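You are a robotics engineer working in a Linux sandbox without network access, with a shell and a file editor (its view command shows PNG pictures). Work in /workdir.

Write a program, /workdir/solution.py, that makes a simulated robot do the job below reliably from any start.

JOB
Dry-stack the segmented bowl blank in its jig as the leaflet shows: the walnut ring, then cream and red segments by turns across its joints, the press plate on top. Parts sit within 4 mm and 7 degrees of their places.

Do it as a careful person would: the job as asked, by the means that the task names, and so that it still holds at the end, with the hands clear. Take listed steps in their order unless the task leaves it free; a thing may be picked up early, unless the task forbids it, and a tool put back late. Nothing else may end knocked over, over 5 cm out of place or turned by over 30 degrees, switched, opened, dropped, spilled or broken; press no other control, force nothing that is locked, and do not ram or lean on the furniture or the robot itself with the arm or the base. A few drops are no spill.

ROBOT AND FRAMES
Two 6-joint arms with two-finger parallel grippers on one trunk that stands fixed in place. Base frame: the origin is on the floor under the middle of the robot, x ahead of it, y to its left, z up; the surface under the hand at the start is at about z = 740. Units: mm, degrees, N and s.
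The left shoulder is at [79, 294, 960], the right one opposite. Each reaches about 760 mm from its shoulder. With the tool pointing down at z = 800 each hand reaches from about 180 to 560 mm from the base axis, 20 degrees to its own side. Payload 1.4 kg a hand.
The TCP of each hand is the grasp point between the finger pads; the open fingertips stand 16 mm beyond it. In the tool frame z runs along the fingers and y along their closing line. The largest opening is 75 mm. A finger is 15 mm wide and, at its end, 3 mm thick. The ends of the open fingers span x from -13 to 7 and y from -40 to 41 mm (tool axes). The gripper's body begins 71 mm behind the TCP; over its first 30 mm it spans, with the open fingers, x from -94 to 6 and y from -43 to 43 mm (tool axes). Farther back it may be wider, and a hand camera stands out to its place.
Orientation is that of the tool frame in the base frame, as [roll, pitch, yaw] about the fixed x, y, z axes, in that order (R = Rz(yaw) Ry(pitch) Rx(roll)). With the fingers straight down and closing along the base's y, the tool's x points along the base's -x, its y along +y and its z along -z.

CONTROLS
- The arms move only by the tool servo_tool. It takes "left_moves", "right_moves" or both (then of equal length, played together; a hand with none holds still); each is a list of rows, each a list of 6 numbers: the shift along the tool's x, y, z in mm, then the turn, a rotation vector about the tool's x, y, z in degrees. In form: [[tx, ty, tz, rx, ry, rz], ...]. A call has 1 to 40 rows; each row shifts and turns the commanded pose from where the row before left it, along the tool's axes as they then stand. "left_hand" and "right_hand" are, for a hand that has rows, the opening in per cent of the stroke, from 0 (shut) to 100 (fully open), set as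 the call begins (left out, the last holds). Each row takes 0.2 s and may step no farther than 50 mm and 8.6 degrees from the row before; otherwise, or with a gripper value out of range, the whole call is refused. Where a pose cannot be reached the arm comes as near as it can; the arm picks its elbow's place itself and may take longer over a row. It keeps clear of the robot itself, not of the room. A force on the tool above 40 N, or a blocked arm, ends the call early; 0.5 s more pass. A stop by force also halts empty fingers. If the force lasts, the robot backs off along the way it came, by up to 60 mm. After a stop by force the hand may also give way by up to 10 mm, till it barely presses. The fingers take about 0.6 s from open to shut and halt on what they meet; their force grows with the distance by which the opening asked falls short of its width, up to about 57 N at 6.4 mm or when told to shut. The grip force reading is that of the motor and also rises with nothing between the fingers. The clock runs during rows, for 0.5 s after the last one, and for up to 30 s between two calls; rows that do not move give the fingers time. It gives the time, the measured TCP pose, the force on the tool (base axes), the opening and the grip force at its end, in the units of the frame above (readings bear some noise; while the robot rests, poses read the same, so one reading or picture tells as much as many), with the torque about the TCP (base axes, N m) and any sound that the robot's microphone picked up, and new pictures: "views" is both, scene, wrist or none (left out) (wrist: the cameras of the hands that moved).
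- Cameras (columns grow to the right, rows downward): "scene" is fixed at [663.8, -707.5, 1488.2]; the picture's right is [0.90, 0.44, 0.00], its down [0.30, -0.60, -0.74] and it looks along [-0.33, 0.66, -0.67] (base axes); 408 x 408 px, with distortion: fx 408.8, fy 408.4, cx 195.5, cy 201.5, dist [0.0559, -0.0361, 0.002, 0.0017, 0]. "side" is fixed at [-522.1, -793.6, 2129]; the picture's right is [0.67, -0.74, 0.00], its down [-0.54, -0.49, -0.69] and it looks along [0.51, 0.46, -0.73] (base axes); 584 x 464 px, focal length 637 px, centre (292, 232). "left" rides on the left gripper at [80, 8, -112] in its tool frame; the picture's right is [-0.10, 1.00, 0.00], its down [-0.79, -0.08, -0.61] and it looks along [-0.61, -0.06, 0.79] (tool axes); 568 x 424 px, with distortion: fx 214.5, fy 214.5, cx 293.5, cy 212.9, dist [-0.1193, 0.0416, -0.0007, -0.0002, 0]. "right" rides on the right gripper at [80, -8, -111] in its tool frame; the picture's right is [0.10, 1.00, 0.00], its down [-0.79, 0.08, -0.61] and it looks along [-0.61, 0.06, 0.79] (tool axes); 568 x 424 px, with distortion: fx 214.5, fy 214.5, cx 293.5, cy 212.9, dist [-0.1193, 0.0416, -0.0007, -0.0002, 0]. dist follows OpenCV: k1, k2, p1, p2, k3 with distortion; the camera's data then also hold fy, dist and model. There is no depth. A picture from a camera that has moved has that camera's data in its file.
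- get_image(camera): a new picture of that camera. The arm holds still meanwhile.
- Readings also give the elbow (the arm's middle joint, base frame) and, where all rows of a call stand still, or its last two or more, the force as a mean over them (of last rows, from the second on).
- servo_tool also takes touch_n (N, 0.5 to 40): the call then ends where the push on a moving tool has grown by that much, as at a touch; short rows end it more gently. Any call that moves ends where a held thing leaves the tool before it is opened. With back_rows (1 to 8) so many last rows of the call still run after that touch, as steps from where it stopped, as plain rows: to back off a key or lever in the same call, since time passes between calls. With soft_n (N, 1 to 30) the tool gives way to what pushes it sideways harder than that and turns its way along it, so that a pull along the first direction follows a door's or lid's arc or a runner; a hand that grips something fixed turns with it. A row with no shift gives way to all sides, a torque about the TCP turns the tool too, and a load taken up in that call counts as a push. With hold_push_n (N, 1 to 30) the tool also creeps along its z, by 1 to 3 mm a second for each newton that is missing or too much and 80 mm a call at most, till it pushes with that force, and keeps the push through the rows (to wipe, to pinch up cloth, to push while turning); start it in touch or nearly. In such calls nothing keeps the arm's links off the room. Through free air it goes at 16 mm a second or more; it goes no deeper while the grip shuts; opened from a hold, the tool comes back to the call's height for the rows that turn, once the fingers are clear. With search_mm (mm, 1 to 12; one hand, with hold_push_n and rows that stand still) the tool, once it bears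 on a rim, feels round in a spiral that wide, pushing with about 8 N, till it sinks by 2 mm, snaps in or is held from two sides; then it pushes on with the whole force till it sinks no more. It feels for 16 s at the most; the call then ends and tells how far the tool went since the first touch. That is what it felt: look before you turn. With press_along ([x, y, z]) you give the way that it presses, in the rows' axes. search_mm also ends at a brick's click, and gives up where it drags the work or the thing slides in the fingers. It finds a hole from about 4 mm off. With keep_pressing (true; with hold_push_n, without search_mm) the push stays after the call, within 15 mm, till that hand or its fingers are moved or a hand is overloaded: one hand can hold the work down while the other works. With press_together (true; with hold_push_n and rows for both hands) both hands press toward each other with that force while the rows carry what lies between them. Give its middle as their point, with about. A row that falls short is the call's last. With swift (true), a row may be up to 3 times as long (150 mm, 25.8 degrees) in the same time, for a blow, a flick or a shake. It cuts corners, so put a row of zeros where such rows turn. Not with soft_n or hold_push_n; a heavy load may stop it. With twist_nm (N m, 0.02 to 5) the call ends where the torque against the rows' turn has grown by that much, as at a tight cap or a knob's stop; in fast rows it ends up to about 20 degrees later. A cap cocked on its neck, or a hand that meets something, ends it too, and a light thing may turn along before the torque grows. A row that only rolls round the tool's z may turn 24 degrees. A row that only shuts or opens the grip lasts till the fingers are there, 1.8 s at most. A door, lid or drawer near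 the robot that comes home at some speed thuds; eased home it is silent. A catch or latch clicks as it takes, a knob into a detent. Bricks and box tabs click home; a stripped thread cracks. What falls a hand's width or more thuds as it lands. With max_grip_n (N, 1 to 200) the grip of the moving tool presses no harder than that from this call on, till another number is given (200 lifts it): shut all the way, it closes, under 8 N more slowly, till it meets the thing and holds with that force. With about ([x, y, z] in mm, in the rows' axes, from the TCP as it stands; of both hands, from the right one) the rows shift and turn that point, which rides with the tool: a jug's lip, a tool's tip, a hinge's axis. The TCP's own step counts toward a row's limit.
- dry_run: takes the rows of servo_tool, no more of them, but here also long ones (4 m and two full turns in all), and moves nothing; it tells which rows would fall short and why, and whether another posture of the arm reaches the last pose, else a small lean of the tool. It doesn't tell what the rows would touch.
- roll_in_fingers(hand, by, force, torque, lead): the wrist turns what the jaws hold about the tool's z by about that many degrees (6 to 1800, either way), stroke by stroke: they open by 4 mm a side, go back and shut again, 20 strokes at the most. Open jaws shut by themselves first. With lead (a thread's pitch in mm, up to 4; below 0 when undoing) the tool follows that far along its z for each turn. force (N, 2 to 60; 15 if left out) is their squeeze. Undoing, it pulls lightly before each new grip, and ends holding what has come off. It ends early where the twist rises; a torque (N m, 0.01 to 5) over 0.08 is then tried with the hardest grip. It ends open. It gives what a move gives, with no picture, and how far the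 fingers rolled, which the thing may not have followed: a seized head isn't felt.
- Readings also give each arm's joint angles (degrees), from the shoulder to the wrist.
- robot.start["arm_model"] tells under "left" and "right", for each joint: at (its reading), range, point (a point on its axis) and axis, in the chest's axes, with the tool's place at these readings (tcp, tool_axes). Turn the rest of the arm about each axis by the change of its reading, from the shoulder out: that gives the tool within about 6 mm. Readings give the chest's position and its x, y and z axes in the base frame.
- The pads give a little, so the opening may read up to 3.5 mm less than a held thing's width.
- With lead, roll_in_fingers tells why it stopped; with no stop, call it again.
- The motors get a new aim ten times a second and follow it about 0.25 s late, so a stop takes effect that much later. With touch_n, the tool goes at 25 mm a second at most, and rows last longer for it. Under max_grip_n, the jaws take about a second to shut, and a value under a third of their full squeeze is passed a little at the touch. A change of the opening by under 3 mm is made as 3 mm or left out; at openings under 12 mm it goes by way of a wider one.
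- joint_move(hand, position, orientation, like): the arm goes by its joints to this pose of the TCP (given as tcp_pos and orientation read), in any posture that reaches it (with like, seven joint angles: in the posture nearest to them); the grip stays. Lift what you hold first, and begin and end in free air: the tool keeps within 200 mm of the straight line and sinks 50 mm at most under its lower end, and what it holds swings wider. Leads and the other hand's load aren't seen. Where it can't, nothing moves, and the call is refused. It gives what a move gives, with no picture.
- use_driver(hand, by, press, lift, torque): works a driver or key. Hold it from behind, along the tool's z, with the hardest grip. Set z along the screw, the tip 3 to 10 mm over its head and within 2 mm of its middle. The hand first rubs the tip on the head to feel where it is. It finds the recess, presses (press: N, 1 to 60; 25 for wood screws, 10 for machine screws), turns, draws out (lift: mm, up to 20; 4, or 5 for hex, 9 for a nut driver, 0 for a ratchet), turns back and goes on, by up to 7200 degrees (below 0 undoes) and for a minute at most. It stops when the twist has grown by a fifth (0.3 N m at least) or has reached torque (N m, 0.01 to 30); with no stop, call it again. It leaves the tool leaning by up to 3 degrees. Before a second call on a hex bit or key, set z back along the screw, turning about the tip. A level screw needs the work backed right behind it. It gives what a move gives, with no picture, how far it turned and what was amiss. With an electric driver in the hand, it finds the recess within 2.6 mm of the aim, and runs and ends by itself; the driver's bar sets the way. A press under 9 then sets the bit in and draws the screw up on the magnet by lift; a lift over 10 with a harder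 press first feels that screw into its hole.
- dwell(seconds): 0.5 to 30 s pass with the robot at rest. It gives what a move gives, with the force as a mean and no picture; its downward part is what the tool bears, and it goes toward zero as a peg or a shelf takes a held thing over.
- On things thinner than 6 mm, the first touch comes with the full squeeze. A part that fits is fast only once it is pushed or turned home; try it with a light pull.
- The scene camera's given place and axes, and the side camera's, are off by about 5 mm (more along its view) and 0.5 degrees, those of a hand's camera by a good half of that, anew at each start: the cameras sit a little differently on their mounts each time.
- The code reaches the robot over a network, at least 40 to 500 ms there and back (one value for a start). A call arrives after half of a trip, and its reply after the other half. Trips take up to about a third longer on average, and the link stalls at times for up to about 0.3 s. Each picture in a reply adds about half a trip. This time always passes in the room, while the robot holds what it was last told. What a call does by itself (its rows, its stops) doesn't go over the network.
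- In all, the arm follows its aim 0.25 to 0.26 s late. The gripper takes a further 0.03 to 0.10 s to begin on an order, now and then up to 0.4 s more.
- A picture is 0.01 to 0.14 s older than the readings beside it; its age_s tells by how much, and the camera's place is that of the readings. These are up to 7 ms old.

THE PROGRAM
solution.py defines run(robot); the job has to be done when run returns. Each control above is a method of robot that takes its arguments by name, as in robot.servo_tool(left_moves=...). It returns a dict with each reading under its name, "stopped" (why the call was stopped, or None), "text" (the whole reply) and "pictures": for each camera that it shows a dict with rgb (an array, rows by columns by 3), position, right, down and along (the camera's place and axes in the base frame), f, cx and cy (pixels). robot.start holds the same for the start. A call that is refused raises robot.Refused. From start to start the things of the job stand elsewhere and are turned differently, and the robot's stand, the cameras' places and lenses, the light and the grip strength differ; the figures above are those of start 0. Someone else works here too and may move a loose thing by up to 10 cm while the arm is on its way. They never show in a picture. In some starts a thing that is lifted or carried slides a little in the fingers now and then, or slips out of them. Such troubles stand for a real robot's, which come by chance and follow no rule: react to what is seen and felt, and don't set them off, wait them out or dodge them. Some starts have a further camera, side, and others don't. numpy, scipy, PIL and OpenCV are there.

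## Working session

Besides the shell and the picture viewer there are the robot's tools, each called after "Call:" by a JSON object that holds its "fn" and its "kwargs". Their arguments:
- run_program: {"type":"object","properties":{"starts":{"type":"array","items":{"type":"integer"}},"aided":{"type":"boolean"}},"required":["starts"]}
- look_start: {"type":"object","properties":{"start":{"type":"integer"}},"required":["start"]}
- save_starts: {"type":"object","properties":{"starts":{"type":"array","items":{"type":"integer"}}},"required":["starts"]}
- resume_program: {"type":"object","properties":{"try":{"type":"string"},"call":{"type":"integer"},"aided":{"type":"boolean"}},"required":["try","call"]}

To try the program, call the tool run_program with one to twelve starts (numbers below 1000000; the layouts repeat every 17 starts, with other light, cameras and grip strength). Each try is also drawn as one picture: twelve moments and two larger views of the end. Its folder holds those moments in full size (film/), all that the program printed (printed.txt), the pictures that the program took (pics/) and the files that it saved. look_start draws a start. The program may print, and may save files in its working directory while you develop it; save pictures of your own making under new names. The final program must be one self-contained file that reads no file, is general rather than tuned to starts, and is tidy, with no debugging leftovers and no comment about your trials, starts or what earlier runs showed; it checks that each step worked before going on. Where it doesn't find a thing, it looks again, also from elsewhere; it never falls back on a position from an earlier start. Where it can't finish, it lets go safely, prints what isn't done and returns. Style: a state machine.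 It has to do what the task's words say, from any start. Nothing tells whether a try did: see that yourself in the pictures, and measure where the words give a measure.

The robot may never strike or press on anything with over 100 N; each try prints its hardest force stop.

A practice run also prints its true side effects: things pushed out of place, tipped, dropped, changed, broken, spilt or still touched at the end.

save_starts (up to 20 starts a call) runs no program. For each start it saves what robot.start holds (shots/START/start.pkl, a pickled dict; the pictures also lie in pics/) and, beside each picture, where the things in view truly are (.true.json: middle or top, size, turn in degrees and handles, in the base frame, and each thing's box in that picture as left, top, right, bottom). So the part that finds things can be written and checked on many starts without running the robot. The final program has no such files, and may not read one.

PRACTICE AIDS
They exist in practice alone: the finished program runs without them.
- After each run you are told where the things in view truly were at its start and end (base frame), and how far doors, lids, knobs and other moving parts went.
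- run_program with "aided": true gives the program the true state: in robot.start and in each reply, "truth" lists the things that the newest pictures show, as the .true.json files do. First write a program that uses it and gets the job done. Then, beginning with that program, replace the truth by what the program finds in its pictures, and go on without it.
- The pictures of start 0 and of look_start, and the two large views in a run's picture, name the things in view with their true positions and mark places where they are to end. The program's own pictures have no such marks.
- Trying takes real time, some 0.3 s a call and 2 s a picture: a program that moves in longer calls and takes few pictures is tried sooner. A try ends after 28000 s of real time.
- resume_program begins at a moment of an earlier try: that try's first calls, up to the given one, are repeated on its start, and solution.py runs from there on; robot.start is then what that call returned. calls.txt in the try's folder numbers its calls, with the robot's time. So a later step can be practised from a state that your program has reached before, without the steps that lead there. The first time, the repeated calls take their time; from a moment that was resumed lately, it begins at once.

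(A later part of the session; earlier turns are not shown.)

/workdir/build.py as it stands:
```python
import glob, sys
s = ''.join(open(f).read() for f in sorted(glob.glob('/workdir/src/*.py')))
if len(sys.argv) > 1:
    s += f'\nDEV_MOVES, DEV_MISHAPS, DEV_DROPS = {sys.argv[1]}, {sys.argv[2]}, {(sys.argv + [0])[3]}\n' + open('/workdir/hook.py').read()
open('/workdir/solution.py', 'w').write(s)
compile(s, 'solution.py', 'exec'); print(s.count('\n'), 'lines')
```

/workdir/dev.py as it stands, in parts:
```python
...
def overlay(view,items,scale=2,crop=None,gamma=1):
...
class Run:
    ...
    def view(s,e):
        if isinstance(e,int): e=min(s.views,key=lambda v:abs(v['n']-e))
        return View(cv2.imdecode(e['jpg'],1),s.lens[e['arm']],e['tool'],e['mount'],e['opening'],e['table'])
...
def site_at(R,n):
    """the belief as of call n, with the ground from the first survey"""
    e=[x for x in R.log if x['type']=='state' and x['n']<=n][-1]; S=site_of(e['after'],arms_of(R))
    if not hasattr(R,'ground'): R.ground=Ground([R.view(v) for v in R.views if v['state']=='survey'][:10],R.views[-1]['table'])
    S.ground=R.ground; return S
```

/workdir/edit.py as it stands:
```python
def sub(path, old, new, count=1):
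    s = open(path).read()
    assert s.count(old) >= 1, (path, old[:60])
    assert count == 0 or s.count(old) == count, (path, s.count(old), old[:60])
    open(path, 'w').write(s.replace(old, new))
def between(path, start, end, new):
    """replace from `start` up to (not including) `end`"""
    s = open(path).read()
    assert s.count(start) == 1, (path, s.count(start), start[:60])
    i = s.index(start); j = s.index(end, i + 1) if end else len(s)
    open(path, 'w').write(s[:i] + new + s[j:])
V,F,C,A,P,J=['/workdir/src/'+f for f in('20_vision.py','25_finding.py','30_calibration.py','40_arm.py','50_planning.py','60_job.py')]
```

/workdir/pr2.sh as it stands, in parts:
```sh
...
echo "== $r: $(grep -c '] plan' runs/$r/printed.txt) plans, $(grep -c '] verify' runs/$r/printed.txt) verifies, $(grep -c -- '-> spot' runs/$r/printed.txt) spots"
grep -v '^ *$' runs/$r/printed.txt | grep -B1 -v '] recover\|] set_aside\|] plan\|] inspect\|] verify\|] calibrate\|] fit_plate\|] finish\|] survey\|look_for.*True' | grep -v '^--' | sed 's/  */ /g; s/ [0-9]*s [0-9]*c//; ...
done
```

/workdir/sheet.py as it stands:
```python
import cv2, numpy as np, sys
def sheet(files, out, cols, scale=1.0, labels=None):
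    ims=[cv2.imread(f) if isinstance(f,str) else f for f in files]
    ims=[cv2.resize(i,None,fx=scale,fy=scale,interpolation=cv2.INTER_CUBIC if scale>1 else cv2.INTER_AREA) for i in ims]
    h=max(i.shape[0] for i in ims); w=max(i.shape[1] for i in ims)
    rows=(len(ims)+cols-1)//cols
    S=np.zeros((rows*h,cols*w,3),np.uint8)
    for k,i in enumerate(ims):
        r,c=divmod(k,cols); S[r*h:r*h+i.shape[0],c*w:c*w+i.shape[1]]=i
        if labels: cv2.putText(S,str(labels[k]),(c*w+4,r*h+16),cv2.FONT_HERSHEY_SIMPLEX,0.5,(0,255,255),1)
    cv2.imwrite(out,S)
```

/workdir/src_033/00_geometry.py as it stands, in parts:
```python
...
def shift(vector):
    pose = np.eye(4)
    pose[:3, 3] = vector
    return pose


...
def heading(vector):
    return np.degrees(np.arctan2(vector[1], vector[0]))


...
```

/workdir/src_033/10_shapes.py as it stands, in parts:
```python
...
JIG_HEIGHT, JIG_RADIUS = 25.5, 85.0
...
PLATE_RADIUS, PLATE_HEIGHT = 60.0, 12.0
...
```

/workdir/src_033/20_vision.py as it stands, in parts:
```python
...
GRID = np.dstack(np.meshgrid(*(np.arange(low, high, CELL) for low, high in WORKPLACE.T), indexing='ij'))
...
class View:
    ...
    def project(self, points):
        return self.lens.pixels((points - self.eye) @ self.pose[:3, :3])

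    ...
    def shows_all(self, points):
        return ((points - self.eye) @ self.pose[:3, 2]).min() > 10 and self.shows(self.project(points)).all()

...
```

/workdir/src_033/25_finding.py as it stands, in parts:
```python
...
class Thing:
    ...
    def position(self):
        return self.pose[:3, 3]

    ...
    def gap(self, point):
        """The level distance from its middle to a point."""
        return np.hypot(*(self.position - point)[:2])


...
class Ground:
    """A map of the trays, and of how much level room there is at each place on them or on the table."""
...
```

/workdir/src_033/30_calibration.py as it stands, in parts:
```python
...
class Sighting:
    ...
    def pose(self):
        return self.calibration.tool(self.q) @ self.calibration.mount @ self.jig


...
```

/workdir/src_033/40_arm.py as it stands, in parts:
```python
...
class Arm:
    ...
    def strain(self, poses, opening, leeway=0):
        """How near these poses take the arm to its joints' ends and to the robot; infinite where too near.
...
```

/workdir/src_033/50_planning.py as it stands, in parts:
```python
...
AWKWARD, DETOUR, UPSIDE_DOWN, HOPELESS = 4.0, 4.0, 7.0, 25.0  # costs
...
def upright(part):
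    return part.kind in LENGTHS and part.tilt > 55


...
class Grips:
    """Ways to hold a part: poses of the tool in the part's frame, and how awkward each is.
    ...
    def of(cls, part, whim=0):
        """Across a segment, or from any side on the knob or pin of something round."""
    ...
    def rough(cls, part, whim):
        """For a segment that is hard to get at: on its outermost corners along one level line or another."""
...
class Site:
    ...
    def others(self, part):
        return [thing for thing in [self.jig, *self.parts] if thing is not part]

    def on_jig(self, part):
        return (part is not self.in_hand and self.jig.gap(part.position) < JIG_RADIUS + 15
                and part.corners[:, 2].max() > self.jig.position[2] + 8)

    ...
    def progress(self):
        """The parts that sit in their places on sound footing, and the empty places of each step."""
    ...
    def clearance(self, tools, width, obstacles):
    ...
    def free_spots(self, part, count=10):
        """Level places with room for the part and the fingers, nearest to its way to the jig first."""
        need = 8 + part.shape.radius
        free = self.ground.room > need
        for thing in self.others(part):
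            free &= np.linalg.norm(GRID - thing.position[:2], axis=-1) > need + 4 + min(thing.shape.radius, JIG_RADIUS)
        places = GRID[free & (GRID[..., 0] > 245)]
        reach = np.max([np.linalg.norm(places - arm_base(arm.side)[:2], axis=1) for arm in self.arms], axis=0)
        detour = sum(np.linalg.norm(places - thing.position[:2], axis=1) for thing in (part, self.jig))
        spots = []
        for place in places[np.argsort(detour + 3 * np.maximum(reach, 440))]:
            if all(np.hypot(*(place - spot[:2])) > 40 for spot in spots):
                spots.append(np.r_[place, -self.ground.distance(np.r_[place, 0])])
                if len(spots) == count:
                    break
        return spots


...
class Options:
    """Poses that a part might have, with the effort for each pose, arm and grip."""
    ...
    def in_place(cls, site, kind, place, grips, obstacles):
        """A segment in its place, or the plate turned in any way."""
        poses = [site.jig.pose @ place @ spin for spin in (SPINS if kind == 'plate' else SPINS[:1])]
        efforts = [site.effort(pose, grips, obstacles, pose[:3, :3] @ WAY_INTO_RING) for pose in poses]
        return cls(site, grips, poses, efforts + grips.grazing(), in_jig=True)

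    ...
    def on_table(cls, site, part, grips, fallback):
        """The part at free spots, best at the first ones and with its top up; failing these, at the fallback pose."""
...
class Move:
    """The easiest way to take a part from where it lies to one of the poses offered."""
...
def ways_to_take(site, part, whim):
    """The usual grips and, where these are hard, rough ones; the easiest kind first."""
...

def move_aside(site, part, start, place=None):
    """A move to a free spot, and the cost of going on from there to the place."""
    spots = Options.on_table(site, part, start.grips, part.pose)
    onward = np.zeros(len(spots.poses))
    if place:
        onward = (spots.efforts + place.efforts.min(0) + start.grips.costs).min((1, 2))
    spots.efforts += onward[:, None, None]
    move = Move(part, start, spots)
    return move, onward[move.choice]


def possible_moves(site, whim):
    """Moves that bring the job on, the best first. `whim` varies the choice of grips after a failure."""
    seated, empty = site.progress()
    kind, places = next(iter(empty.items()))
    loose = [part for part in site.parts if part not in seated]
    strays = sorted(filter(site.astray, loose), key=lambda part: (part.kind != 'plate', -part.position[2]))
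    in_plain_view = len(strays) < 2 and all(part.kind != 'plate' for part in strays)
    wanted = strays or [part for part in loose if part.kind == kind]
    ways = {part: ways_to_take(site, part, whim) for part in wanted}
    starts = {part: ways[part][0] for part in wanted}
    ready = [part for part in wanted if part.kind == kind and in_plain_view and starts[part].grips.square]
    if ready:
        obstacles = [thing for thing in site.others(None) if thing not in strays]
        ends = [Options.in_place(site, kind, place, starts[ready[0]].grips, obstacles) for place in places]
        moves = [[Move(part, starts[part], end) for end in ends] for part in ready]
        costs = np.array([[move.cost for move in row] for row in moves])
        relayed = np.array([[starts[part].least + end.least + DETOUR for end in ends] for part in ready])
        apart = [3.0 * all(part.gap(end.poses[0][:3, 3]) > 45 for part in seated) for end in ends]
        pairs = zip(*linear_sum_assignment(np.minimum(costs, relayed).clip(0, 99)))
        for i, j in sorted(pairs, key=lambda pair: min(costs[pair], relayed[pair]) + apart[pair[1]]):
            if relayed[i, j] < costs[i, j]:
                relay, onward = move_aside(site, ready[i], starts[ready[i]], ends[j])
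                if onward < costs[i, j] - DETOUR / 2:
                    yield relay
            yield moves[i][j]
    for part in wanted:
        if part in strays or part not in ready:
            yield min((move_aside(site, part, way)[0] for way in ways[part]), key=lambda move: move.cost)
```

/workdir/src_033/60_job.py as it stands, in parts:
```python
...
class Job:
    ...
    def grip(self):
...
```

```bash
cd /workdir && for r in 1 2 4 7 10 11 13 16; do echo "== $r: $(grep -v '^ *$' runs/033_start$r/printed.txt | tail -3 | tr '\n' '|' | cut -c1-200)"; done; for r in 10 11 13 16; do echo "== $r"; grep -v '^ *$' runs/033_start$r/printed.txt | awk '/DROPPED/{f=1} f' | grep -v '] recover\|] set_aside\|] inspect\|look_for\|] fit_plate\|] verify\|gauged' | sed 's/  */ /g; s/ [0-9]*s [0-9]*c//; s/\[ /[/g; s/, / /g; s/[()'"'"']//g' | cut -c1-100 | head -50; done
```

```text
== 1: [2051 4432s 840c] verify None worst [1.8 0.8 0.5 1.1]|The blank is stacked and the press plate is on.|[2052 4440s 840c] finish |
== 2: [1656 3577s 537c] verify None worst [2.2 0.9 0.6 2.1]|The blank is stacked and the press plate is on.|[1657 3584s 537c] finish |
== 4: [1800 4027s 921c] verify None worst [1.6 0.8 0.6 1.9]|The blank is stacked and the press plate is on.|[1801 4035s 921c] finish |
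== 7: [1171 2907s 422c] verify None worst [2.3 1.2 0.7 1. ]|The blank is stacked and the press plate is on.|[1172 2915s 422c] finish |
== 10: not done: 1 x red not in place|not done: 1 x plate not in place|[1920 4645s 797c] finish |
== 11: [1920 4621s 961c] verify None worst [1.4 0.7 0.9 1.9]|The blank is stacked and the press plate is on.|[1921 4629s 961c] finish |
== 13: [1501 3158s 433c] verify None worst [1.2 1.3 0.6 1.1]|The blank is stacked and the press plate is on.|[1502 3167s 433c] finish |
== 16: [1820 3930s 777c] verify None worst [2.1 0.9 0.6 1.1]|The blank is stacked and the press plate is on.|[1821 3939s 777c] finish |
== 10
 [640] DROPPED plate at [407.2 31.5 825.7] jig [379.2 -52.2 765.8] gap 88
carry: test drop
verify: gone from the stack: cream red
[762] survey [walnut 8 cream 3 red 3 plate 1] merit 0.83
[762] plan plate [413.7 48.2 772. ] tilt 33 left cost 0.2 lean 0 -> spot [430. 100. 740.3]
plan: no part that is needed next can be taken to its place
[875] survey [walnut 8 cream 4 red 3 plate 1] merit 0.82
[875] plan cream [434.8 4.4 779.1] tilt 47 left cost 9.0 lean 10 -> jig [49.4 20.5 27. ]
plan: no part that is needed next can be taken to its place
[995] survey [walnut 8 cream 4 red 3 plate 1] merit 0.76
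plan: no part that is needed next can be taken to its place
[1079] survey [walnut 8 cream 4 red 3 plate 1] merit 0.82
plan: no part that is needed next can be taken to its place
[1163] survey [walnut 8 cream 4 red 3 plate 1] merit 0.75
plan: no part that is needed next can be taken to its place
[1247] survey [walnut 8 cream 4 red 3 plate 1] merit 0.82
plan: no part that is needed next can be taken to its place
[1331] survey [walnut 8 cream 4 red 3 plate 1] merit 0.74
plan: no part that is needed next can be taken to its place
[1415] survey [walnut 8 cream 4 red 3 plate 1] merit 0.76
plan: no part that is needed next can be taken to its place
[1499] survey [walnut 8 cream 4 red 3 plate 1] merit 0.75
plan: no part that is needed next can be taken to its place
[1583] survey [walnut 8 cream 4 red 3 plate 1] merit 0.81
plan: no part that is needed next can be taken to its place
[1667] survey [walnut 8 cream 4 red 3 plate 1] merit 0.82
plan: no part that is needed next can be taken to its place
[1751] survey [walnut 8 cream 4 red 3 plate 1] merit 0.81
plan: no part that is needed next can be taken to its place
[1835] survey [walnut 8 cream 4 red 3 plate 1] merit 0.82
plan: no part that is needed next can be taken to its place
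[1919] survey [walnut 8 cream 4 red 3 plate 1] merit 0.82
plan: no part that is needed next can be taken to its place
not done: 1 x red not in place
not done: 1 x plate not in place
[1920] finish 
== 11
 [746] DROPPED plate at [423.9 159.9 831.6] jig [409.6 128.9 764.8] gap 34
carry: test drop
verify: gone from the stack: cream cream red
[859] survey [walnut 8 cream 4 red 3 plate 1] merit 0.61
[859] plan plate [488.1 239.7 751.3] tilt 13 left cost 0.5 lean 0 -> spot [361. -65. 748.2]
[886] plan cream [302.3 267.9 748.2] tilt 0 left cost 0.7 lean 0 -> jig [-20.5 49.4 27. ]
[921] plan cream [492.7 170.7 748.2] tilt 0 left cost 4.5 lean 10 -> spot [301. 58. 748.2]
[925] plan cream [497.8 179.8 747.9] tilt 0 left cost 5.1 lean 0 -> spot [301. 58. 748.2]
grip: the fingers are blocked on their way to the part
[964] survey [walnut 8 cream 4 red 4 plate 1] merit 0.83
[964] plan red [355. 142.7 792.6] tilt 1 left cost 0.9 lean 0 -> spot [289. 76. 748.2]
[990] plan cream [361.6 101.5 791.6] tilt 0 left cost 1.4 lean 10 -> jig [-49.4 -20.5 27. ]
[1020] plan cream [497. 180.7 748.2] tilt 0 left cost 6.8 lean 20 -> spot [280. 151. 748.2]
grip: the fingers do not hold the cream part
[1061] survey [walnut 8 cream 4 red 4 plate 1] merit 0.83
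[1061] plan cream [505.3 149.2 748.2] tilt 0 left cost 5.2 lean 10 -> spot [271. 151. 748.2]
carry: the left arm was stopped: stopped in row 7 left hand: the held thing left the tool; the comma
[1156] survey [walnut 8 cream 4 red 4 plate 1] merit 0.73
[1156] plan cream [552. 172. 750.7] tilt 90 left cost 2.2 lean 90 -> spot [295. 193. 757.]
[1177] plan cream [300.5 202.8 755.2] tilt 46 right cost 8.6 lean 0 -> spot [280. 154. 748.2]
[1183] plan cream [301.9 205.2 748.3] tilt 0 left cost 4.4 lean 10 -> spot [280. 154. 748.2]
[1202] plan cream [279.3 154.5 748. ] tilt 0 left cost 1.4 lean 10 -> jig [49.4 20.5 27. ]
[1242] plan red [288.5 78.6 748.2] tilt 0 left cost 2.5 lean 0 -> jig [20.5 49.4 27. ]
[1274] plan red [459. 228.6 748.2] tilt 0 left cost 3.9 lean 10 -> jig [-49.4 20.5 27. ]
[1278] plan red [459.5 224.9 747.1] tilt 0 left cost 5.0 lean 0 -> spot [274. 133. 748.2]
grip: the fingers do not hold the red part
[1319] survey [walnut 8 cream 4 red 4 plate 1] merit 0.73
[1319] plan red [488.7 201.5 748.2] tilt 0 left cost 4.9 lean 10 -> spot [292. 73. 748.2]
[1345] plan red [293.4 72.6 747.6] tilt 0 left cost 0.7 lean 0 -> jig [-49.4 20.5 27. ]
[1385] plan plate [360. -63.7 748.2] tilt 0 left cost 1.2 lean 0 -> jig [0. 0. 36.]
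 [1398] DROPPED plate at [391. 66. 827.9] jig [409.7 129.5 764.9] gap 66
carry: test drop
verify: gone from the stack: cream cream red
verify: gone from the stack: walnut
[1552] survey [walnut 8 cream 3 red 3 plate 1] merit 0.73
[1552] plan plate [391.9 30.8 773.9] tilt 28 right cost 0.6 lean 10 -> spot [364. -65. 748.2]
verify: gone from the stack: cream
[1619] survey [walnut 8 cream 4 red 4 plate 1] merit 0.73
[1619] plan red [463.5 113.9 791.6] tilt 0 left cost 0.6 lean 0 -> spot [277. 82. 748.2]
[1643] plan walnut [415.7 86. 773.8] tilt 0 left cost 2.2 lean 0 -> jig [-0. -45.9 9. ]
[1686] plan cream [338.2 35.9 748.2] tilt 0 right cost 2.3 lean 0 -> jig [-49.4 -20.5 27. ]
[1727] plan cream [452. 34.3 748.2] tilt 0 left cost 8.3 lean 20 -> spot [283. 157. 748.2]
[1755] plan cream [278.4 159.3 747.6] tilt 0 left cost 1.2 lean 10 -> jig [20.5 -49.4 27. ]
[1796] plan red [277. 81.2 747.7] tilt 0 left cost 1.5 lean 0 -> jig [49.4 -20.5 27. ]
[1830] plan red [390.2 31.6 748.2] tilt 0 left cost 7.2 lean 0 -> spot [289. 73. 748.2]
[1856] plan red [288.2 70.6 747.9] tilt 0 left cost 2.3 lean 0 -> jig [-20.5 -49.4 27. ]
[1891] plan plate [362.9 -68.6 748.2] tilt 0 left cost 0.7 lean 0 -> jig [-0. 0. 36.]
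The blank is stacked and the press plate is on.
[1921] finish 
== 13
 [843] DROPPED plate at [485.1 84.4 833.7] jig [467.4 53.8 765.9] gap 35
carry: test drop
verify: gone from the stack: cream red
[949] survey [walnut 8 cream 3 red 3 plate 1] merit 0.89
[949] plan plate [528.1 161. 759. ] tilt 10 left cost 1.0 lean 0 -> spot [349. -53. 740.2]
[975] plan cream [429.7 98.7 792.6] tilt 0 left cost 1.0 lean 0 -> jig [-20.5 49.4 27. ]
plan: no part that is needed next can be taken to its place
[1040] survey [walnut 8 cream 4 red 4 plate 1] merit 0.81
[1040] plan jig [466.3 53.6 766.9] tilt 0 left cost 0.6 lean 0 -> spot [443.8 61.8 766.9]
[1056] draw_jig [466.3 53.6] -> [443.8 61.8] at [444. 61.2 766. ]
[1063] plan jig [447.4 61.8 765.9] tilt 0 left cost 0.4 lean 0 -> spot [435.3 68.8 765.9]
[1078] draw_jig [447.4 61.8] -> [435.3 68.8] at [436.9 66.9 766.1]
[1085] plan cream [411.5 108.3 792.7] tilt 0 left cost 1.0 lean 0 -> jig [-20.5 49.4 27. ]
[1117] plan cream [547.4 136.3 749.2] tilt 0 left cost 4.4 lean 10 -> jig [49.4 20.5 27. ]
[1158] plan red [500. 168.1 749.2] tilt 0 left cost 2.1 lean 0 -> jig [20.5 49.4 27. ]
[1197] plan plate [349.2 -51.3 740.2] tilt 0 left cost 1.1 lean 0 -> jig [0. -0. 36.]
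 [1209] DROPPED plate at [389.1 5.7 826.5] jig [440.2 67.1 765.8] gap 80
carry: test drop
[1248] survey [walnut 8 cream 4 red 4 plate 1] merit 0.89
[1248] plan plate [354.2 -46.1 760.7] tilt 21 right cost 0.8 lean 10 -> spot [427. -230. 749.2]
[1274] plan cream [381.5 15.8 779.9] tilt 19 right cost 2.1 lean 10 -> spot [355. -35. 749.2]
[1279] plan cream [380.8 15.4 777.3] tilt 21 right cost 3.4 lean 0 -> spot [355. -35. 749.2]
[1308] plan red [429.5 -11.9 777.3] tilt 43 right cost 1.9 lean 10 -> spot [424. -71. 749.2]
[1340] plan walnut [418.1 30.1 774.9] tilt 0 right cost 4.4 lean 0 -> jig [-32.5 -32.5 9. ]
[1383] plan cream [355.8 -35. 752. ] tilt 0 right cost 0.6 lean 0 -> jig [-49.4 -20.5 27. ]
[1423] plan red [427.8 -73.4 748.4] tilt 0 right cost 3.7 lean 10 -> jig [-20.5 -49.4 27. ]
[1463] plan plate [423. -230.1 748.2] tilt 1 right cost 2.7 lean 20 -> jig [-0. -0. 36.]
The blank is stacked and the press plate is on.
[1502] finish 
== 16
 [834] DROPPED plate at [453. 63.6 825.1] jig [446.5 45.6 765.8] gap 19
carry: test drop
verify: gone from the stack: cream red
[954] survey [walnut 8 cream 4 red 3 plate 1] merit 0.68
[954] plan plate [500.9 153. 759. ] tilt 11 left cost 0.7 lean 0 -> spot [439. 250. 748.5]
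verify: gone from the stack: cream
[1071] survey [walnut 8 cream 4 red 4 plate 1] merit 0.68
[1071] plan cream [531.4 123.4 748.5] tilt 0 left cost 2.1 lean 10 -> jig [-20.5 49.4 27. ]
[1105] plan cream [392.9 153.3 753.7] tilt 92 left cost 1.3 lean 90 -> spot [322. 82. 757.8]
[1122] plan jig [445.3 43.6 764.8] tilt 0 left cost 0.4 lean 0 -> spot [427.5 37.1 764.8]
[1140] draw_jig [445.3 43.6] -> [427.5 37.1] at [428.3 37.2 765.1]
[1148] plan cream [410.6 85.5 792.8] tilt 0 left cost 1.2 lean 0 -> jig [-20.5 49.4 27. ]
[1178] plan cream [321.7 85.9 757.9] tilt 46 left cost 8.2 lean 10 -> spot [322. -29. 748.5]
[1185] plan cream [324.7 82.5 748.8] tilt 0 left cost 5.6 lean 10 -> spot [322. -29. 748.5]
[1209] plan jig [433.2 40.6 765.5] tilt 0 left cost 0.4 lean 0 -> spot [414.5 43.9 765.5]
[1223] draw_jig [433.2 40.6] -> [414.5 43.9] at [417.2 43.3 765.2]
[1231] plan cream [323.7 -29.2 748.6] tilt 0 left cost 1.9 lean 0 -> jig [49.4 20.5 27. ]
[1277] plan red [477. 146.2 748.5] tilt 0 left cost 4.5 lean 0 -> jig [20.5 49.4 27. ]
[1320] plan plate [436.3 250. 748.5] tilt 0 left cost 0.9 lean 0 -> jig [-0. 0. 36.]
approach: the plate part is not where it was
[1364] survey [walnut 8 cream 4 red 4 plate 1] merit 0.68
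[1364] plan plate [482.9 336.2 748.5] tilt 0 left cost 0.4 lean 0 -> jig [0. 0. 36.]
 [1377] DROPPED plate at [443.2 152.2 824.6] jig [420.7 45.6 765.5] gap 109
carry: test drop
[1423] survey [walnut 8 cream 4 red 4 plate 1] merit 0.68
[1423] plan plate [443.4 143. 776.6] tilt 29 left cost 0.9 lean 10 -> spot [403. 250. 748.5]
[1450] plan cream [468.8 64. 793.3] tilt 0 left cost 1.1 lean 10 -> spot [328. -44. 748.5]
[1481] plan red [435.4 90. 792.6] tilt 0 left cost 2.2 lean 20 -> spot [322. 127. 748.5]
[1505] plan cream [445.3 -5.4 792.7] tilt 0 right cost 2.3 lean 10 -> spot [394. -83. 748.5]
[1535] plan cream [393.6 90.2 791.8] tilt 0 left cost 2.5 lean 0 -> spot [544. 130. 748.5]
[1563] plan red [472.6 24.5 792.2] tilt 0 right cost 3.3 lean 20 -> spot [472. -74. 748.5]
[1588] plan cream [328.2 -43. 748.3] tilt 0 left cost 0.5 lean 0 -> jig [-20.5 49.4 27. ]
[1631] plan cream [544.4 127.9 749.3] tilt 0 left cost 2.4 lean 10 -> jig [49.4 20.5 27. ]
[1669] plan cream [395. -81.7 747.4] tilt 0 right cost 3.5 lean 10 -> jig [20.5 -49.4 27. ]
[1708] plan red [322.3 127.5 748.3] tilt 0 left cost 1.5 lean 10 -> jig [20.5 49.4 27. ]
[1741] plan red [473.6 -73.5 748. ] tilt 0 right cost 6.4 lean 20 -> jig [49.4 -20.5 27. ]
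[1786] plan plate [401.1 251. 748.7] tilt 0 left cost 0.3 lean 0 -> jig [0. -0. 36.]
The blank is stacked and the press plate is on.
[1821] finish 
```

```bash
cd /workdir && cat > rly0.py <<'E'
from dev import *
R=Run('033_start1')
sv=[v for v in R.views if v['state']=='survey' and 1086<v['n']<=1111]
R.ground=Ground([R.view(v) for v in sv],R.views[-1]['table'])
for n,whim in ((1209,0),(1227,1),(1244,2),(1262,3)):
    S=site_at(R,n)
    p=[p for p in S.parts if p.kind=='red' and not S.on_jig(p)][0]
    print(n,p.position,heading(p.pose[:3,0]).round(), [ (q.kind,q.position) for q in S.parts if not S.on_jig(q) and q is not p])
    start=ways_to_take(S,p,whim)[0]
    place=S.progress()[1]['red'][0]
    end=Options.in_place(S,'red',place,start.grips,S.others(None))
    m=Move(p,start,end); relay,onward=move_aside(S,p,start,end)
    print('   direct',m.cost,'start',start.least,'end',end.least,'relay',relay.cost,onward,relay.arm.name,relay.end[:3,3],heading(relay.end[:3,0]).round())
E
python rly0.py
```

```text
1209 [283.63 155.39 747.72] 1.0 [('plate', array([248.62,  54.11, 740.13]))]
   direct inf start 4.468729454217771 end inf relay inf inf left [283.   154.   749.13] 0.0
1227 [282.45 154.47 748.63] -0.0 [('plate', array([248.62,  54.11, 740.13]))]
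   direct inf start 4.4285314804703795 end inf relay inf inf left [283.   154.   749.13] 0.0
1244 [282.21 154.28 749.12] 0.0 [('plate', array([248.62,  54.11, 740.13]))]
   direct inf start 4.484914651267895 end inf relay inf inf left [283.   154.   749.13] 0.0
1262 [282.51 154.76 748.67] -0.0 [('plate', array([248.62,  54.11, 740.13]))]
   direct inf start 4.517155897574642 end inf relay inf inf left [283.   154.   749.13] 0.0
```

```bash
cd /workdir && cat > rly1.py <<'E'
from dev import *
ims=[]
for name,a,n in (('033_start2',951,976),('033_start4',1435,1460)):
    R=Run(name)
    sv=[v for v in R.views if v['state']=='survey' and a<v['n']<=n]
    R.ground=Ground([R.view(v) for v in sv],R.views[-1]['table'])
    S=site_at(R,n)
    loose=[p for p in S.parts if not S.on_jig(p)]
    print(name,S.jig.position,[(p.kind,p.position,round(heading(p.pose[:3,0])),round(p.tilt),round(S.jig.gap(p.position))) for p in loose])
    p=[p for p in loose if p.kind=='cream'][0]
    for g in [Grips.of(p),*Grips.rough(p,0)]:
        tools=p.pose@g.tools; room=S.clearance(tools,g.width,S.others(p))
        st=np.max([[arm.strain(shift(w)@tools,g.width+14) for arm in S.arms] for w in (0*Z,25*Z)],0).min(0)
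        ok=st<HOPELESS
        print('  width %.0f best room %.1f; reachable %d best room reachable %.1f'%(g.width,room.max(),ok.sum(),room[ok].max() if ok.any() else -99))
    vs=[R.view(v) for v in R.views if a-10<v['n']<=n]
    v=min([v for v in vs if v.shows_all(p.corners)],key=lambda v:np.linalg.norm(v.eye-p.position))
    ims.append(overlay(v,[(q.shape,q.pose) for q in loose],2,(v.project(p.position[None])[0],150)))
cv2.imwrite('v/a.png',np.hstack(ims))
E
python rly1.py
```

```text
033_start2 [387.21 140.01 765.19] [('cream', array([470.62, 203.23, 748.8 ]), -50, 0, 105), ('red', array([435.38, 239.16, 748.8 ]), -19, 0, 110), ('plate', array([248.04,  56.27, 739.8 ]), 0, 0, 162)]
  width 26 best room -1.3; reachable 105 best room reachable -2.3
  width 50 best room -0.8; reachable 59 best room reachable -2.4
  width 51 best room -0.4; reachable 63 best room reachable -2.1
  width 54 best room -2.5; reachable 66 best room reachable -3.7
  width 51 best room 0.4; reachable 126 best room reachable 0.4
  width 50 best room -3.0; reachable 144 best room reachable -3.0
  width 44 best room -6.7; reachable 117 best room reachable -6.7
  width 33 best room -5.2; reachable 63 best room reachable -5.5
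  width 33 best room -6.0; reachable 63 best room reachable -7.5
  width 44 best room -6.2; reachable 57 best room reachable -7.1
033_start4 [396.77 106.6  766.12] [('cream', array([300.61,  87.98, 753.36]), -58, 90, 98), ('red', array([257.6 , 141.54, 749.59]), -40, 0, 143), ('plate', array([234.51,  56.29, 740.59]), 0, 0, 170)]
  width 18 best room -0.0; reachable 219 best room reachable -0.0
  width 55 best room -8.1; reachable 63 best room reachable -8.1
  width 57 best room -8.1; reachable 76 best room reachable -8.1
  width 56 best room -8.1; reachable 117 best room reachable -8.1
  width 56 best room -11.4; reachable 144 best room reachable -11.4
  width 50 best room -10.7; reachable 144 best room reachable -10.7
  width 37 best room -7.4; reachable 124 best room reachable -7.4
  width 20 best room -2.7; reachable 127 best room reachable -2.7
  width 34 best room -3.2; reachable 126 best room reachable -3.6
  width 47 best room 0.0; reachable 110 best room reachable -0.4
```

View /workdir/v/a.png

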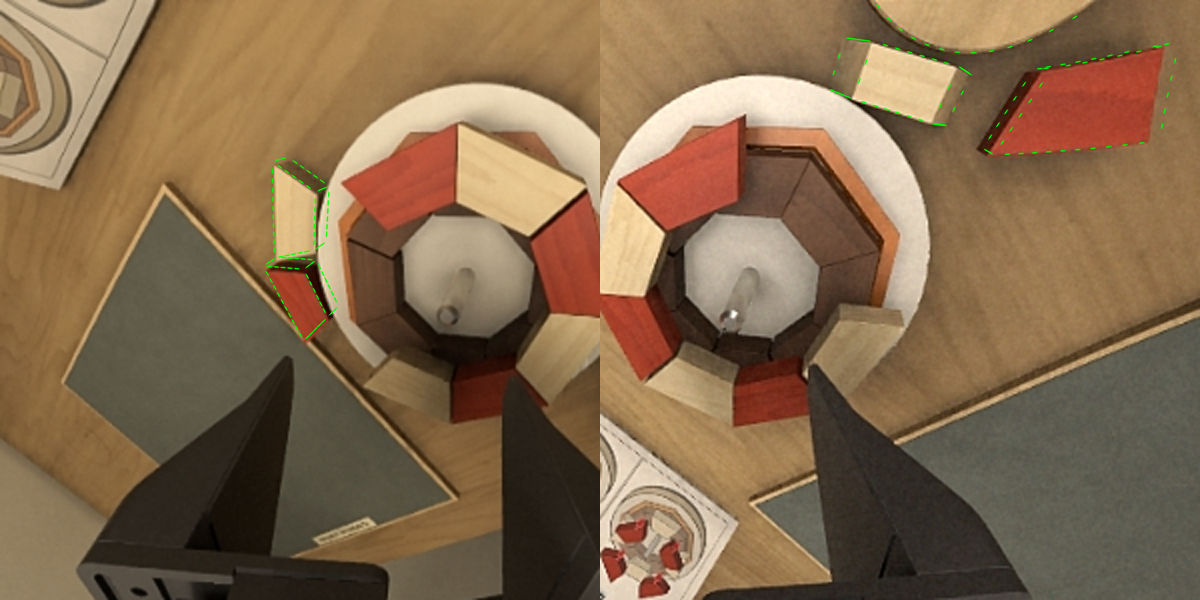

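```bash
cd /workdir && python - <<'E'
from edit import *
sub(P, '''        places = GRID[free & (GRID[..., 0] > 245)]
''', '''        if part.kind == 'plate':  # segments that it has knocked down may lie unseen under it or round the jig
            for thing, radius in ((part, 0), (self.jig, JIG_RADIUS)):
                free &= np.linalg.norm(GRID - thing.position[:2], axis=-1) > radius + 2 * PLATE_RADIUS
        places = GRID[free & (GRID[..., 0] > 245)]
''')
sub(P, '''    """A move to a free spot, and the cost of going on from there to the place."""
''', '''    """A move to a free spot, and the cost of going on from there: to the place, or at least with a square grip."""
''')
sub(P, '''    spots.efforts += onward[:, None, None]
''', '''    elif not (start.grips.square or upright(part)):
        square = Options.on_table(site, part, Grips.of(part), part.pose)
        onward = (square.efforts + square.grips.costs).min((1, 2)).clip(0, HOPELESS)
    spots.efforts += onward[:, None, None]
''')
between(P, '''    for part in wanted:
        if part in strays or part not in ready:
''', None, '''    for part in wanted:
        if part in strays or part not in ready:
            yield best_move_aside(site, part, ways[part])
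    for part in loose:
        if part not in wanted and any(part.gap(other.position) < part.shape.radius + 40 for other in wanted):
            yield best_move_aside(site, part, ways_to_take(site, part, whim))
''')
sub(P, '''def possible_moves(site, whim):
    """Moves that bring the job on, the best first. `whim` varies the choice of grips after a failure."""
''', '''def best_move_aside(site, part, ways):
    return min((move_aside(site, part, way)[0] for way in ways), key=lambda move: move.cost)


def possible_moves(site, whim):
    """Moves that bring the job on, the best first and last those that clear a needed part's neighbours away.

    `whim` varies the choice of grips after a failure.
    """
''')
E
cat > rly2.py <<'E'
from dev import *
for name,a,n,m in (('033_start2',951,976,976),('033_start4',1435,1460,1460),('033_start1',1086,1111,1183),('033_start1',1086,1111,1209),('033_start10',680,762,762),('033_start4',935,1011,1011),('033_start1',853,931,931),('033_start7',825,905,905),('033_start13',870,949,949),('033_start16',875,954,954)):
    R=Run(name)
    sv=[v for v in R.views if v['state']=='survey' and a<v['n']<=n]
    R.ground=Ground([R.view(v) for v in sv],R.views[-1]['table'])
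    S=site_at(R,m); t0=time.time()
    mv=next((x for x in possible_moves(S,0) if np.isfinite(x.cost)),None)
    print(name,m,S.jig.position,mv and (mv.part.kind,mv.part.position,mv.arm.name,round(mv.cost,1),mv.in_jig,mv.end[:3,3],round(heading(mv.end[:3,0]))),round(time.time()-t0,1))
    if mv and not mv.in_jig:
        mv.part.pose=mv.end; mv=next((x for x in possible_moves(S,0) if np.isfinite(x.cost)),None)
        print('    then',mv and (mv.part.kind,mv.part.position,mv.arm.name,round(mv.cost,1),mv.in_jig,mv.end[:3,3]))
E
python rly2.py
```

```text
033_start2 976 [387.21 140.01 765.19] ('red', array([435.38, 239.16, 748.8 ]), 'left', np.float64(3.5), False, array([367. ,  13. , 748.8]), -150) 5.1
    then ('cream', array([470.62, 203.23, 748.8 ]), 'left', np.float64(5.0), False, array([442. ,  13. , 748.8]))
033_start4 1460 [396.77 106.6  766.12] ('red', array([257.6 , 141.54, 749.59]), 'left', np.float64(1.1), False, array([328.  ,  -2.  , 749.59]), -150) 9.4
    then ('plate', array([234.51,  56.29, 740.59]), 'right', np.float64(0.1), False, array([ 310.  , -131.  ,  749.59]))
033_start1 1183 [401.04  99.32 766.11] ('red', array([430.43, 195.33, 749.13]), 'left', np.float64(4.7), False, array([247.  , 172.  , 749.13]), -150) 28.5
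    then ('red', array([247.  , 172.  , 749.13]), 'left', np.float64(0.9), False, array([289.  , 163.  , 749.13]))
033_start1 1209 [401.72 100.09 765.92] ('red', array([283.63, 155.39, 747.72]), 'left', np.float64(4.6), False, array([283.  , 154.  , 749.13]), 30) 39.6
    then ('red', array([283.  , 154.  , 749.13]), 'left', np.float64(0.3), True, array([20.47, 49.43, 27.  ]))
033_start10 762 [378.76 -50.89 765.79] ('plate', array([413.74,  48.2 , 771.98]), 'left', np.float64(0.4), False, array([358.  , 259.  , 749.25]), -60) 1.1
    then None
033_start4 1011 [397.1  107.65 766.09] ('plate', array([435.15, 200.  , 766.45]), 'left', np.float64(0.5), False, array([ 310.  , -131.  ,  749.59]), 150) 2.2
    then ('cream', array([469.65, 146.07, 814.66]), 'left', np.float64(0.5), False, array([340.  ,  -8.  , 768.14]))
033_start1 931 [400.65 100.76 765.65] ('plate', array([439.23, 197.76, 765.22]), 'left', np.float64(0.8), False, array([310.  , 331.  , 749.13]), -60) 1.6
    then ('walnut', array([425.82, 138.19, 774.65]), 'left', np.float64(2.9), False, array([277.  ,  82.  , 749.13]))
033_start7 905 [456.62 138.54 765.05] ('plate', array([471.11, 247.49, 769.28]), 'left', np.float64(0.6), False, array([373.  , -77.  , 748.12]), 180) 1.0
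    then None
033_start13 949 [466.26  53.55 766.13] ('plate', array([528.13, 160.96, 758.96]), 'left', np.float64(0.9), False, array([409.  , 286.  , 749.18]), -90) 0.8
    then ('cream', array([429.13,  98.1 , 793.26]), 'left', np.float64(0.5), True, array([-20.47,  49.43,  27.  ]))
033_start16 954 [445.83  45.76 764.8 ] ('plate', array([500.88, 153.01, 758.98]), 'left', np.float64(0.3), False, array([433.  , 253.  , 748.48]), 60) 1.4
    then ('cream', array([442.16,  93.29, 773.79]), 'left', np.float64(5.5), False, array([319.  ,  25.  , 748.48]))
```

```bash
cd /workdir && python - <<'E'
from edit import *
between(P, "def move_aside(site, part, start, place=None):", "def possible_moves(site, whim):", '''def move_halfway(site, part, start, place):
    """A move to a free spot, and the cost of going on from there to the place."""
    spots = Options.on_table(site, part, start.grips, part.pose)
    onward = (spots.efforts + place.efforts.min(0) + start.grips.costs).min((1, 2))
    spots.efforts += onward[:, None, None]
    move = Move(part, start, spots)
    return move, onward[move.choice]


def move_aside(site, part, ways):
    """The easiest move to a free spot; with a rough grip, to one where a square grip is easy afterwards."""
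    ends = [Options.on_table(site, part, way.grips, part.pose) for way in ways]
    if not (ways[0].grips.square or upright(part)):
        square = Options.on_table(site, part, Grips.of(part), part.pose)
        for end in ends:
            end.efforts += (square.efforts + square.grips.costs).min((1, 2), keepdims=True).clip(0, HOPELESS)
    return min((Move(part, way, end) for way, end in zip(ways, ends)), key=lambda move: move.cost)


''')
sub(P, "relay, onward = move_aside(site, ready[i], starts[ready[i]], ends[j])", "relay, onward = move_halfway(site, ready[i], starts[ready[i]], ends[j])")
sub(P, "best_move_aside(", "move_aside(", 2)
E
python rly2.py; tail -62 src/50_planning.py; awk 'length>120' src/*.py
```

```text
033_start2 976 [387.21 140.01 765.19] ('red', array([435.38, 239.16, 748.8 ]), 'left', np.float64(3.5), False, array([367. ,  13. , 748.8]), -150) 6.0
    then ('cream', array([470.62, 203.23, 748.8 ]), 'left', np.float64(5.0), False, array([442. ,  13. , 748.8]))
033_start4 1460 [396.77 106.6  766.12] ('red', array([257.6 , 141.54, 749.59]), 'left', np.float64(1.1), False, array([328.  ,  -2.  , 749.59]), -150) 10.9
    then ('plate', array([234.51,  56.29, 740.59]), 'right', np.float64(0.1), False, array([ 310.  , -131.  ,  749.59]))
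033_start1 1183 [401.04  99.32 766.11] ('red', array([430.43, 195.33, 749.13]), 'left', np.float64(4.7), False, array([247.  , 172.  , 749.13]), -150) 20.0
    then ('red', array([247.  , 172.  , 749.13]), 'left', np.float64(0.9), False, array([289.  , 163.  , 749.13]))
033_start1 1209 [401.72 100.09 765.92] ('red', array([283.63, 155.39, 747.72]), 'left', np.float64(4.6), False, array([283.  , 154.  , 749.13]), 30) 19.0
    then ('red', array([283.  , 154.  , 749.13]), 'left', np.float64(0.3), True, array([20.47, 49.43, 27.  ]))
033_start10 762 [378.76 -50.89 765.79] ('plate', array([413.74,  48.2 , 771.98]), 'left', np.float64(0.4), False, array([358.  , 259.  , 749.25]), -60) 1.1
    then None
033_start4 1011 [397.1  107.65 766.09] ('plate', array([435.15, 200.  , 766.45]), 'left', np.float64(0.5), False, array([ 310.  , -131.  ,  749.59]), 150) 1.7
    then ('cream', array([469.65, 146.07, 814.66]), 'left', np.float64(0.5), False, array([340.  ,  -8.  , 768.14]))
033_start1 931 [400.65 100.76 765.65] ('plate', array([439.23, 197.76, 765.22]), 'left', np.float64(0.8), False, array([310.  , 331.  , 749.13]), -60) 1.9
    then ('walnut', array([425.82, 138.19, 774.65]), 'left', np.float64(2.9), False, array([277.  ,  82.  , 749.13]))
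033_start7 905 [456.62 138.54 765.05] ('plate', array([471.11, 247.49, 769.28]), 'left', np.float64(0.6), False, array([373.  , -77.  , 748.12]), 180) 1.0
    then None
033_start13 949 [466.26  53.55 766.13] ('plate', array([528.13, 160.96, 758.96]), 'left', np.float64(0.9), False, array([409.  , 286.  , 749.18]), -90) 0.8
    then ('cream', array([429.13,  98.1 , 793.26]), 'left', np.float64(0.5), True, array([-20.47,  49.43,  27.  ]))
033_start16 954 [445.83  45.76 764.8 ] ('plate', array([500.88, 153.01, 758.98]), 'left', np.float64(0.3), False, array([433.  , 253.  , 748.48]), 60) 1.4
    then ('cream', array([442.16,  93.29, 773.79]), 'left', np.float64(5.5), False, array([319.  ,  25.  , 748.48]))
def ways_to_take(site, part, whim):
    """The usual grips and, where these are hard, rough ones; the easiest kind first."""
    ways = [Options.as_it_lies(site, part, Grips.of(part, whim))]
    if ways[0].least > AWKWARD and part.kind in LENGTHS:
        rough = (Options.as_it_lies(site, part, grips) for grips in Grips.rough(part, whim))
        ways += [way for way in rough if np.isfinite(way.least)]
    return sorted(ways, key=lambda way: way.least)[:5]


def move_halfway(site, part, start, place):
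    """A move to a free spot, and the cost of going on from there to the place."""
    spots = Options.on_table(site, part, start.grips, part.pose)
    onward = (spots.efforts + place.efforts.min(0) + start.grips.costs).min((1, 2))
    spots.efforts += onward[:, None, None]
    move = Move(part, start, spots)
    return move, onward[move.choice]


def move_aside(site, part, ways):
    """The easiest move to a free spot; with a rough grip, to one where a square grip is easy afterwards."""
    ends = [Options.on_table(site, part, way.grips, part.pose) for way in ways]
    if not (ways[0].grips.square or upright(part)):
        square = Options.on_table(site, part, Grips.of(part), part.pose)
        for end in ends:
            end.efforts += (square.efforts + square.grips.costs).min((1, 2), keepdims=True).clip(0, HOPELESS)
    return min((Move(part, way, end) for way, end in zip(ways, ends)), key=lambda move: move.cost)


def possible_moves(site, whim):
    """Moves that bring the job on, the best first and last those that clear a needed part's neighbours away.

    `whim` varies the choice of grips after a failure.
    """
    seated, empty = site.progress()
    kind, places = next(iter(empty.items()))
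    loose = [part for part in site.parts if part not in seated]
    strays = sorted(filter(site.astray, loose), key=lambda part: (part.kind != 'plate', -part.position[2]))
    in_plain_view = len(strays) < 2 and all(part.kind != 'plate' for part in strays)
    wanted = strays or [part for part in loose if part.kind == kind]
    ways = {part: ways_to_take(site, part, whim) for part in wanted}
    starts = {part: ways[part][0] for part in wanted}
    ready = [part for part in wanted if part.kind == kind and in_plain_view and starts[part].grips.square]
    if ready:
        obstacles = [thing for thing in site.others(None) if thing not in strays]
        ends = [Options.in_place(site, kind, place, starts[ready[0]].grips, obstacles) for place in places]
        moves = [[Move(part, starts[part], end) for end in ends] for part in ready]
        costs = np.array([[move.cost for move in row] for row in moves])
        relayed = np.array([[starts[part].least + end.least + DETOUR for end in ends] for part in ready])
        apart = [3.0 * all(part.gap(end.poses[0][:3, 3]) > 45 for part in seated) for end in ends]
        pairs = zip(*linear_sum_assignment(np.minimum(costs, relayed).clip(0, 99)))
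        for i, j in sorted(pairs, key=lambda pair: min(costs[pair], relayed[pair]) + apart[pair[1]]):
            if relayed[i, j] < costs[i, j]:
                relay, onward = move_halfway(site, ready[i], starts[ready[i]], ends[j])
                if onward < costs[i, j] - DETOUR / 2:
                    yield relay
            yield moves[i][j]
    for part in wanted:
        if part in strays or part not in ready:
            yield move_aside(site, part, ways[part])
    for part in loose:
        if part not in wanted and any(part.gap(other.position) < part.shape.radius + 40 for other in wanted):
            yield move_aside(site, part, ways_to_take(site, part, whim))
```

```bash
cd /workdir && cp -r src src_034 && python build.py 60 12 -1
```

```text
2314 lines
```

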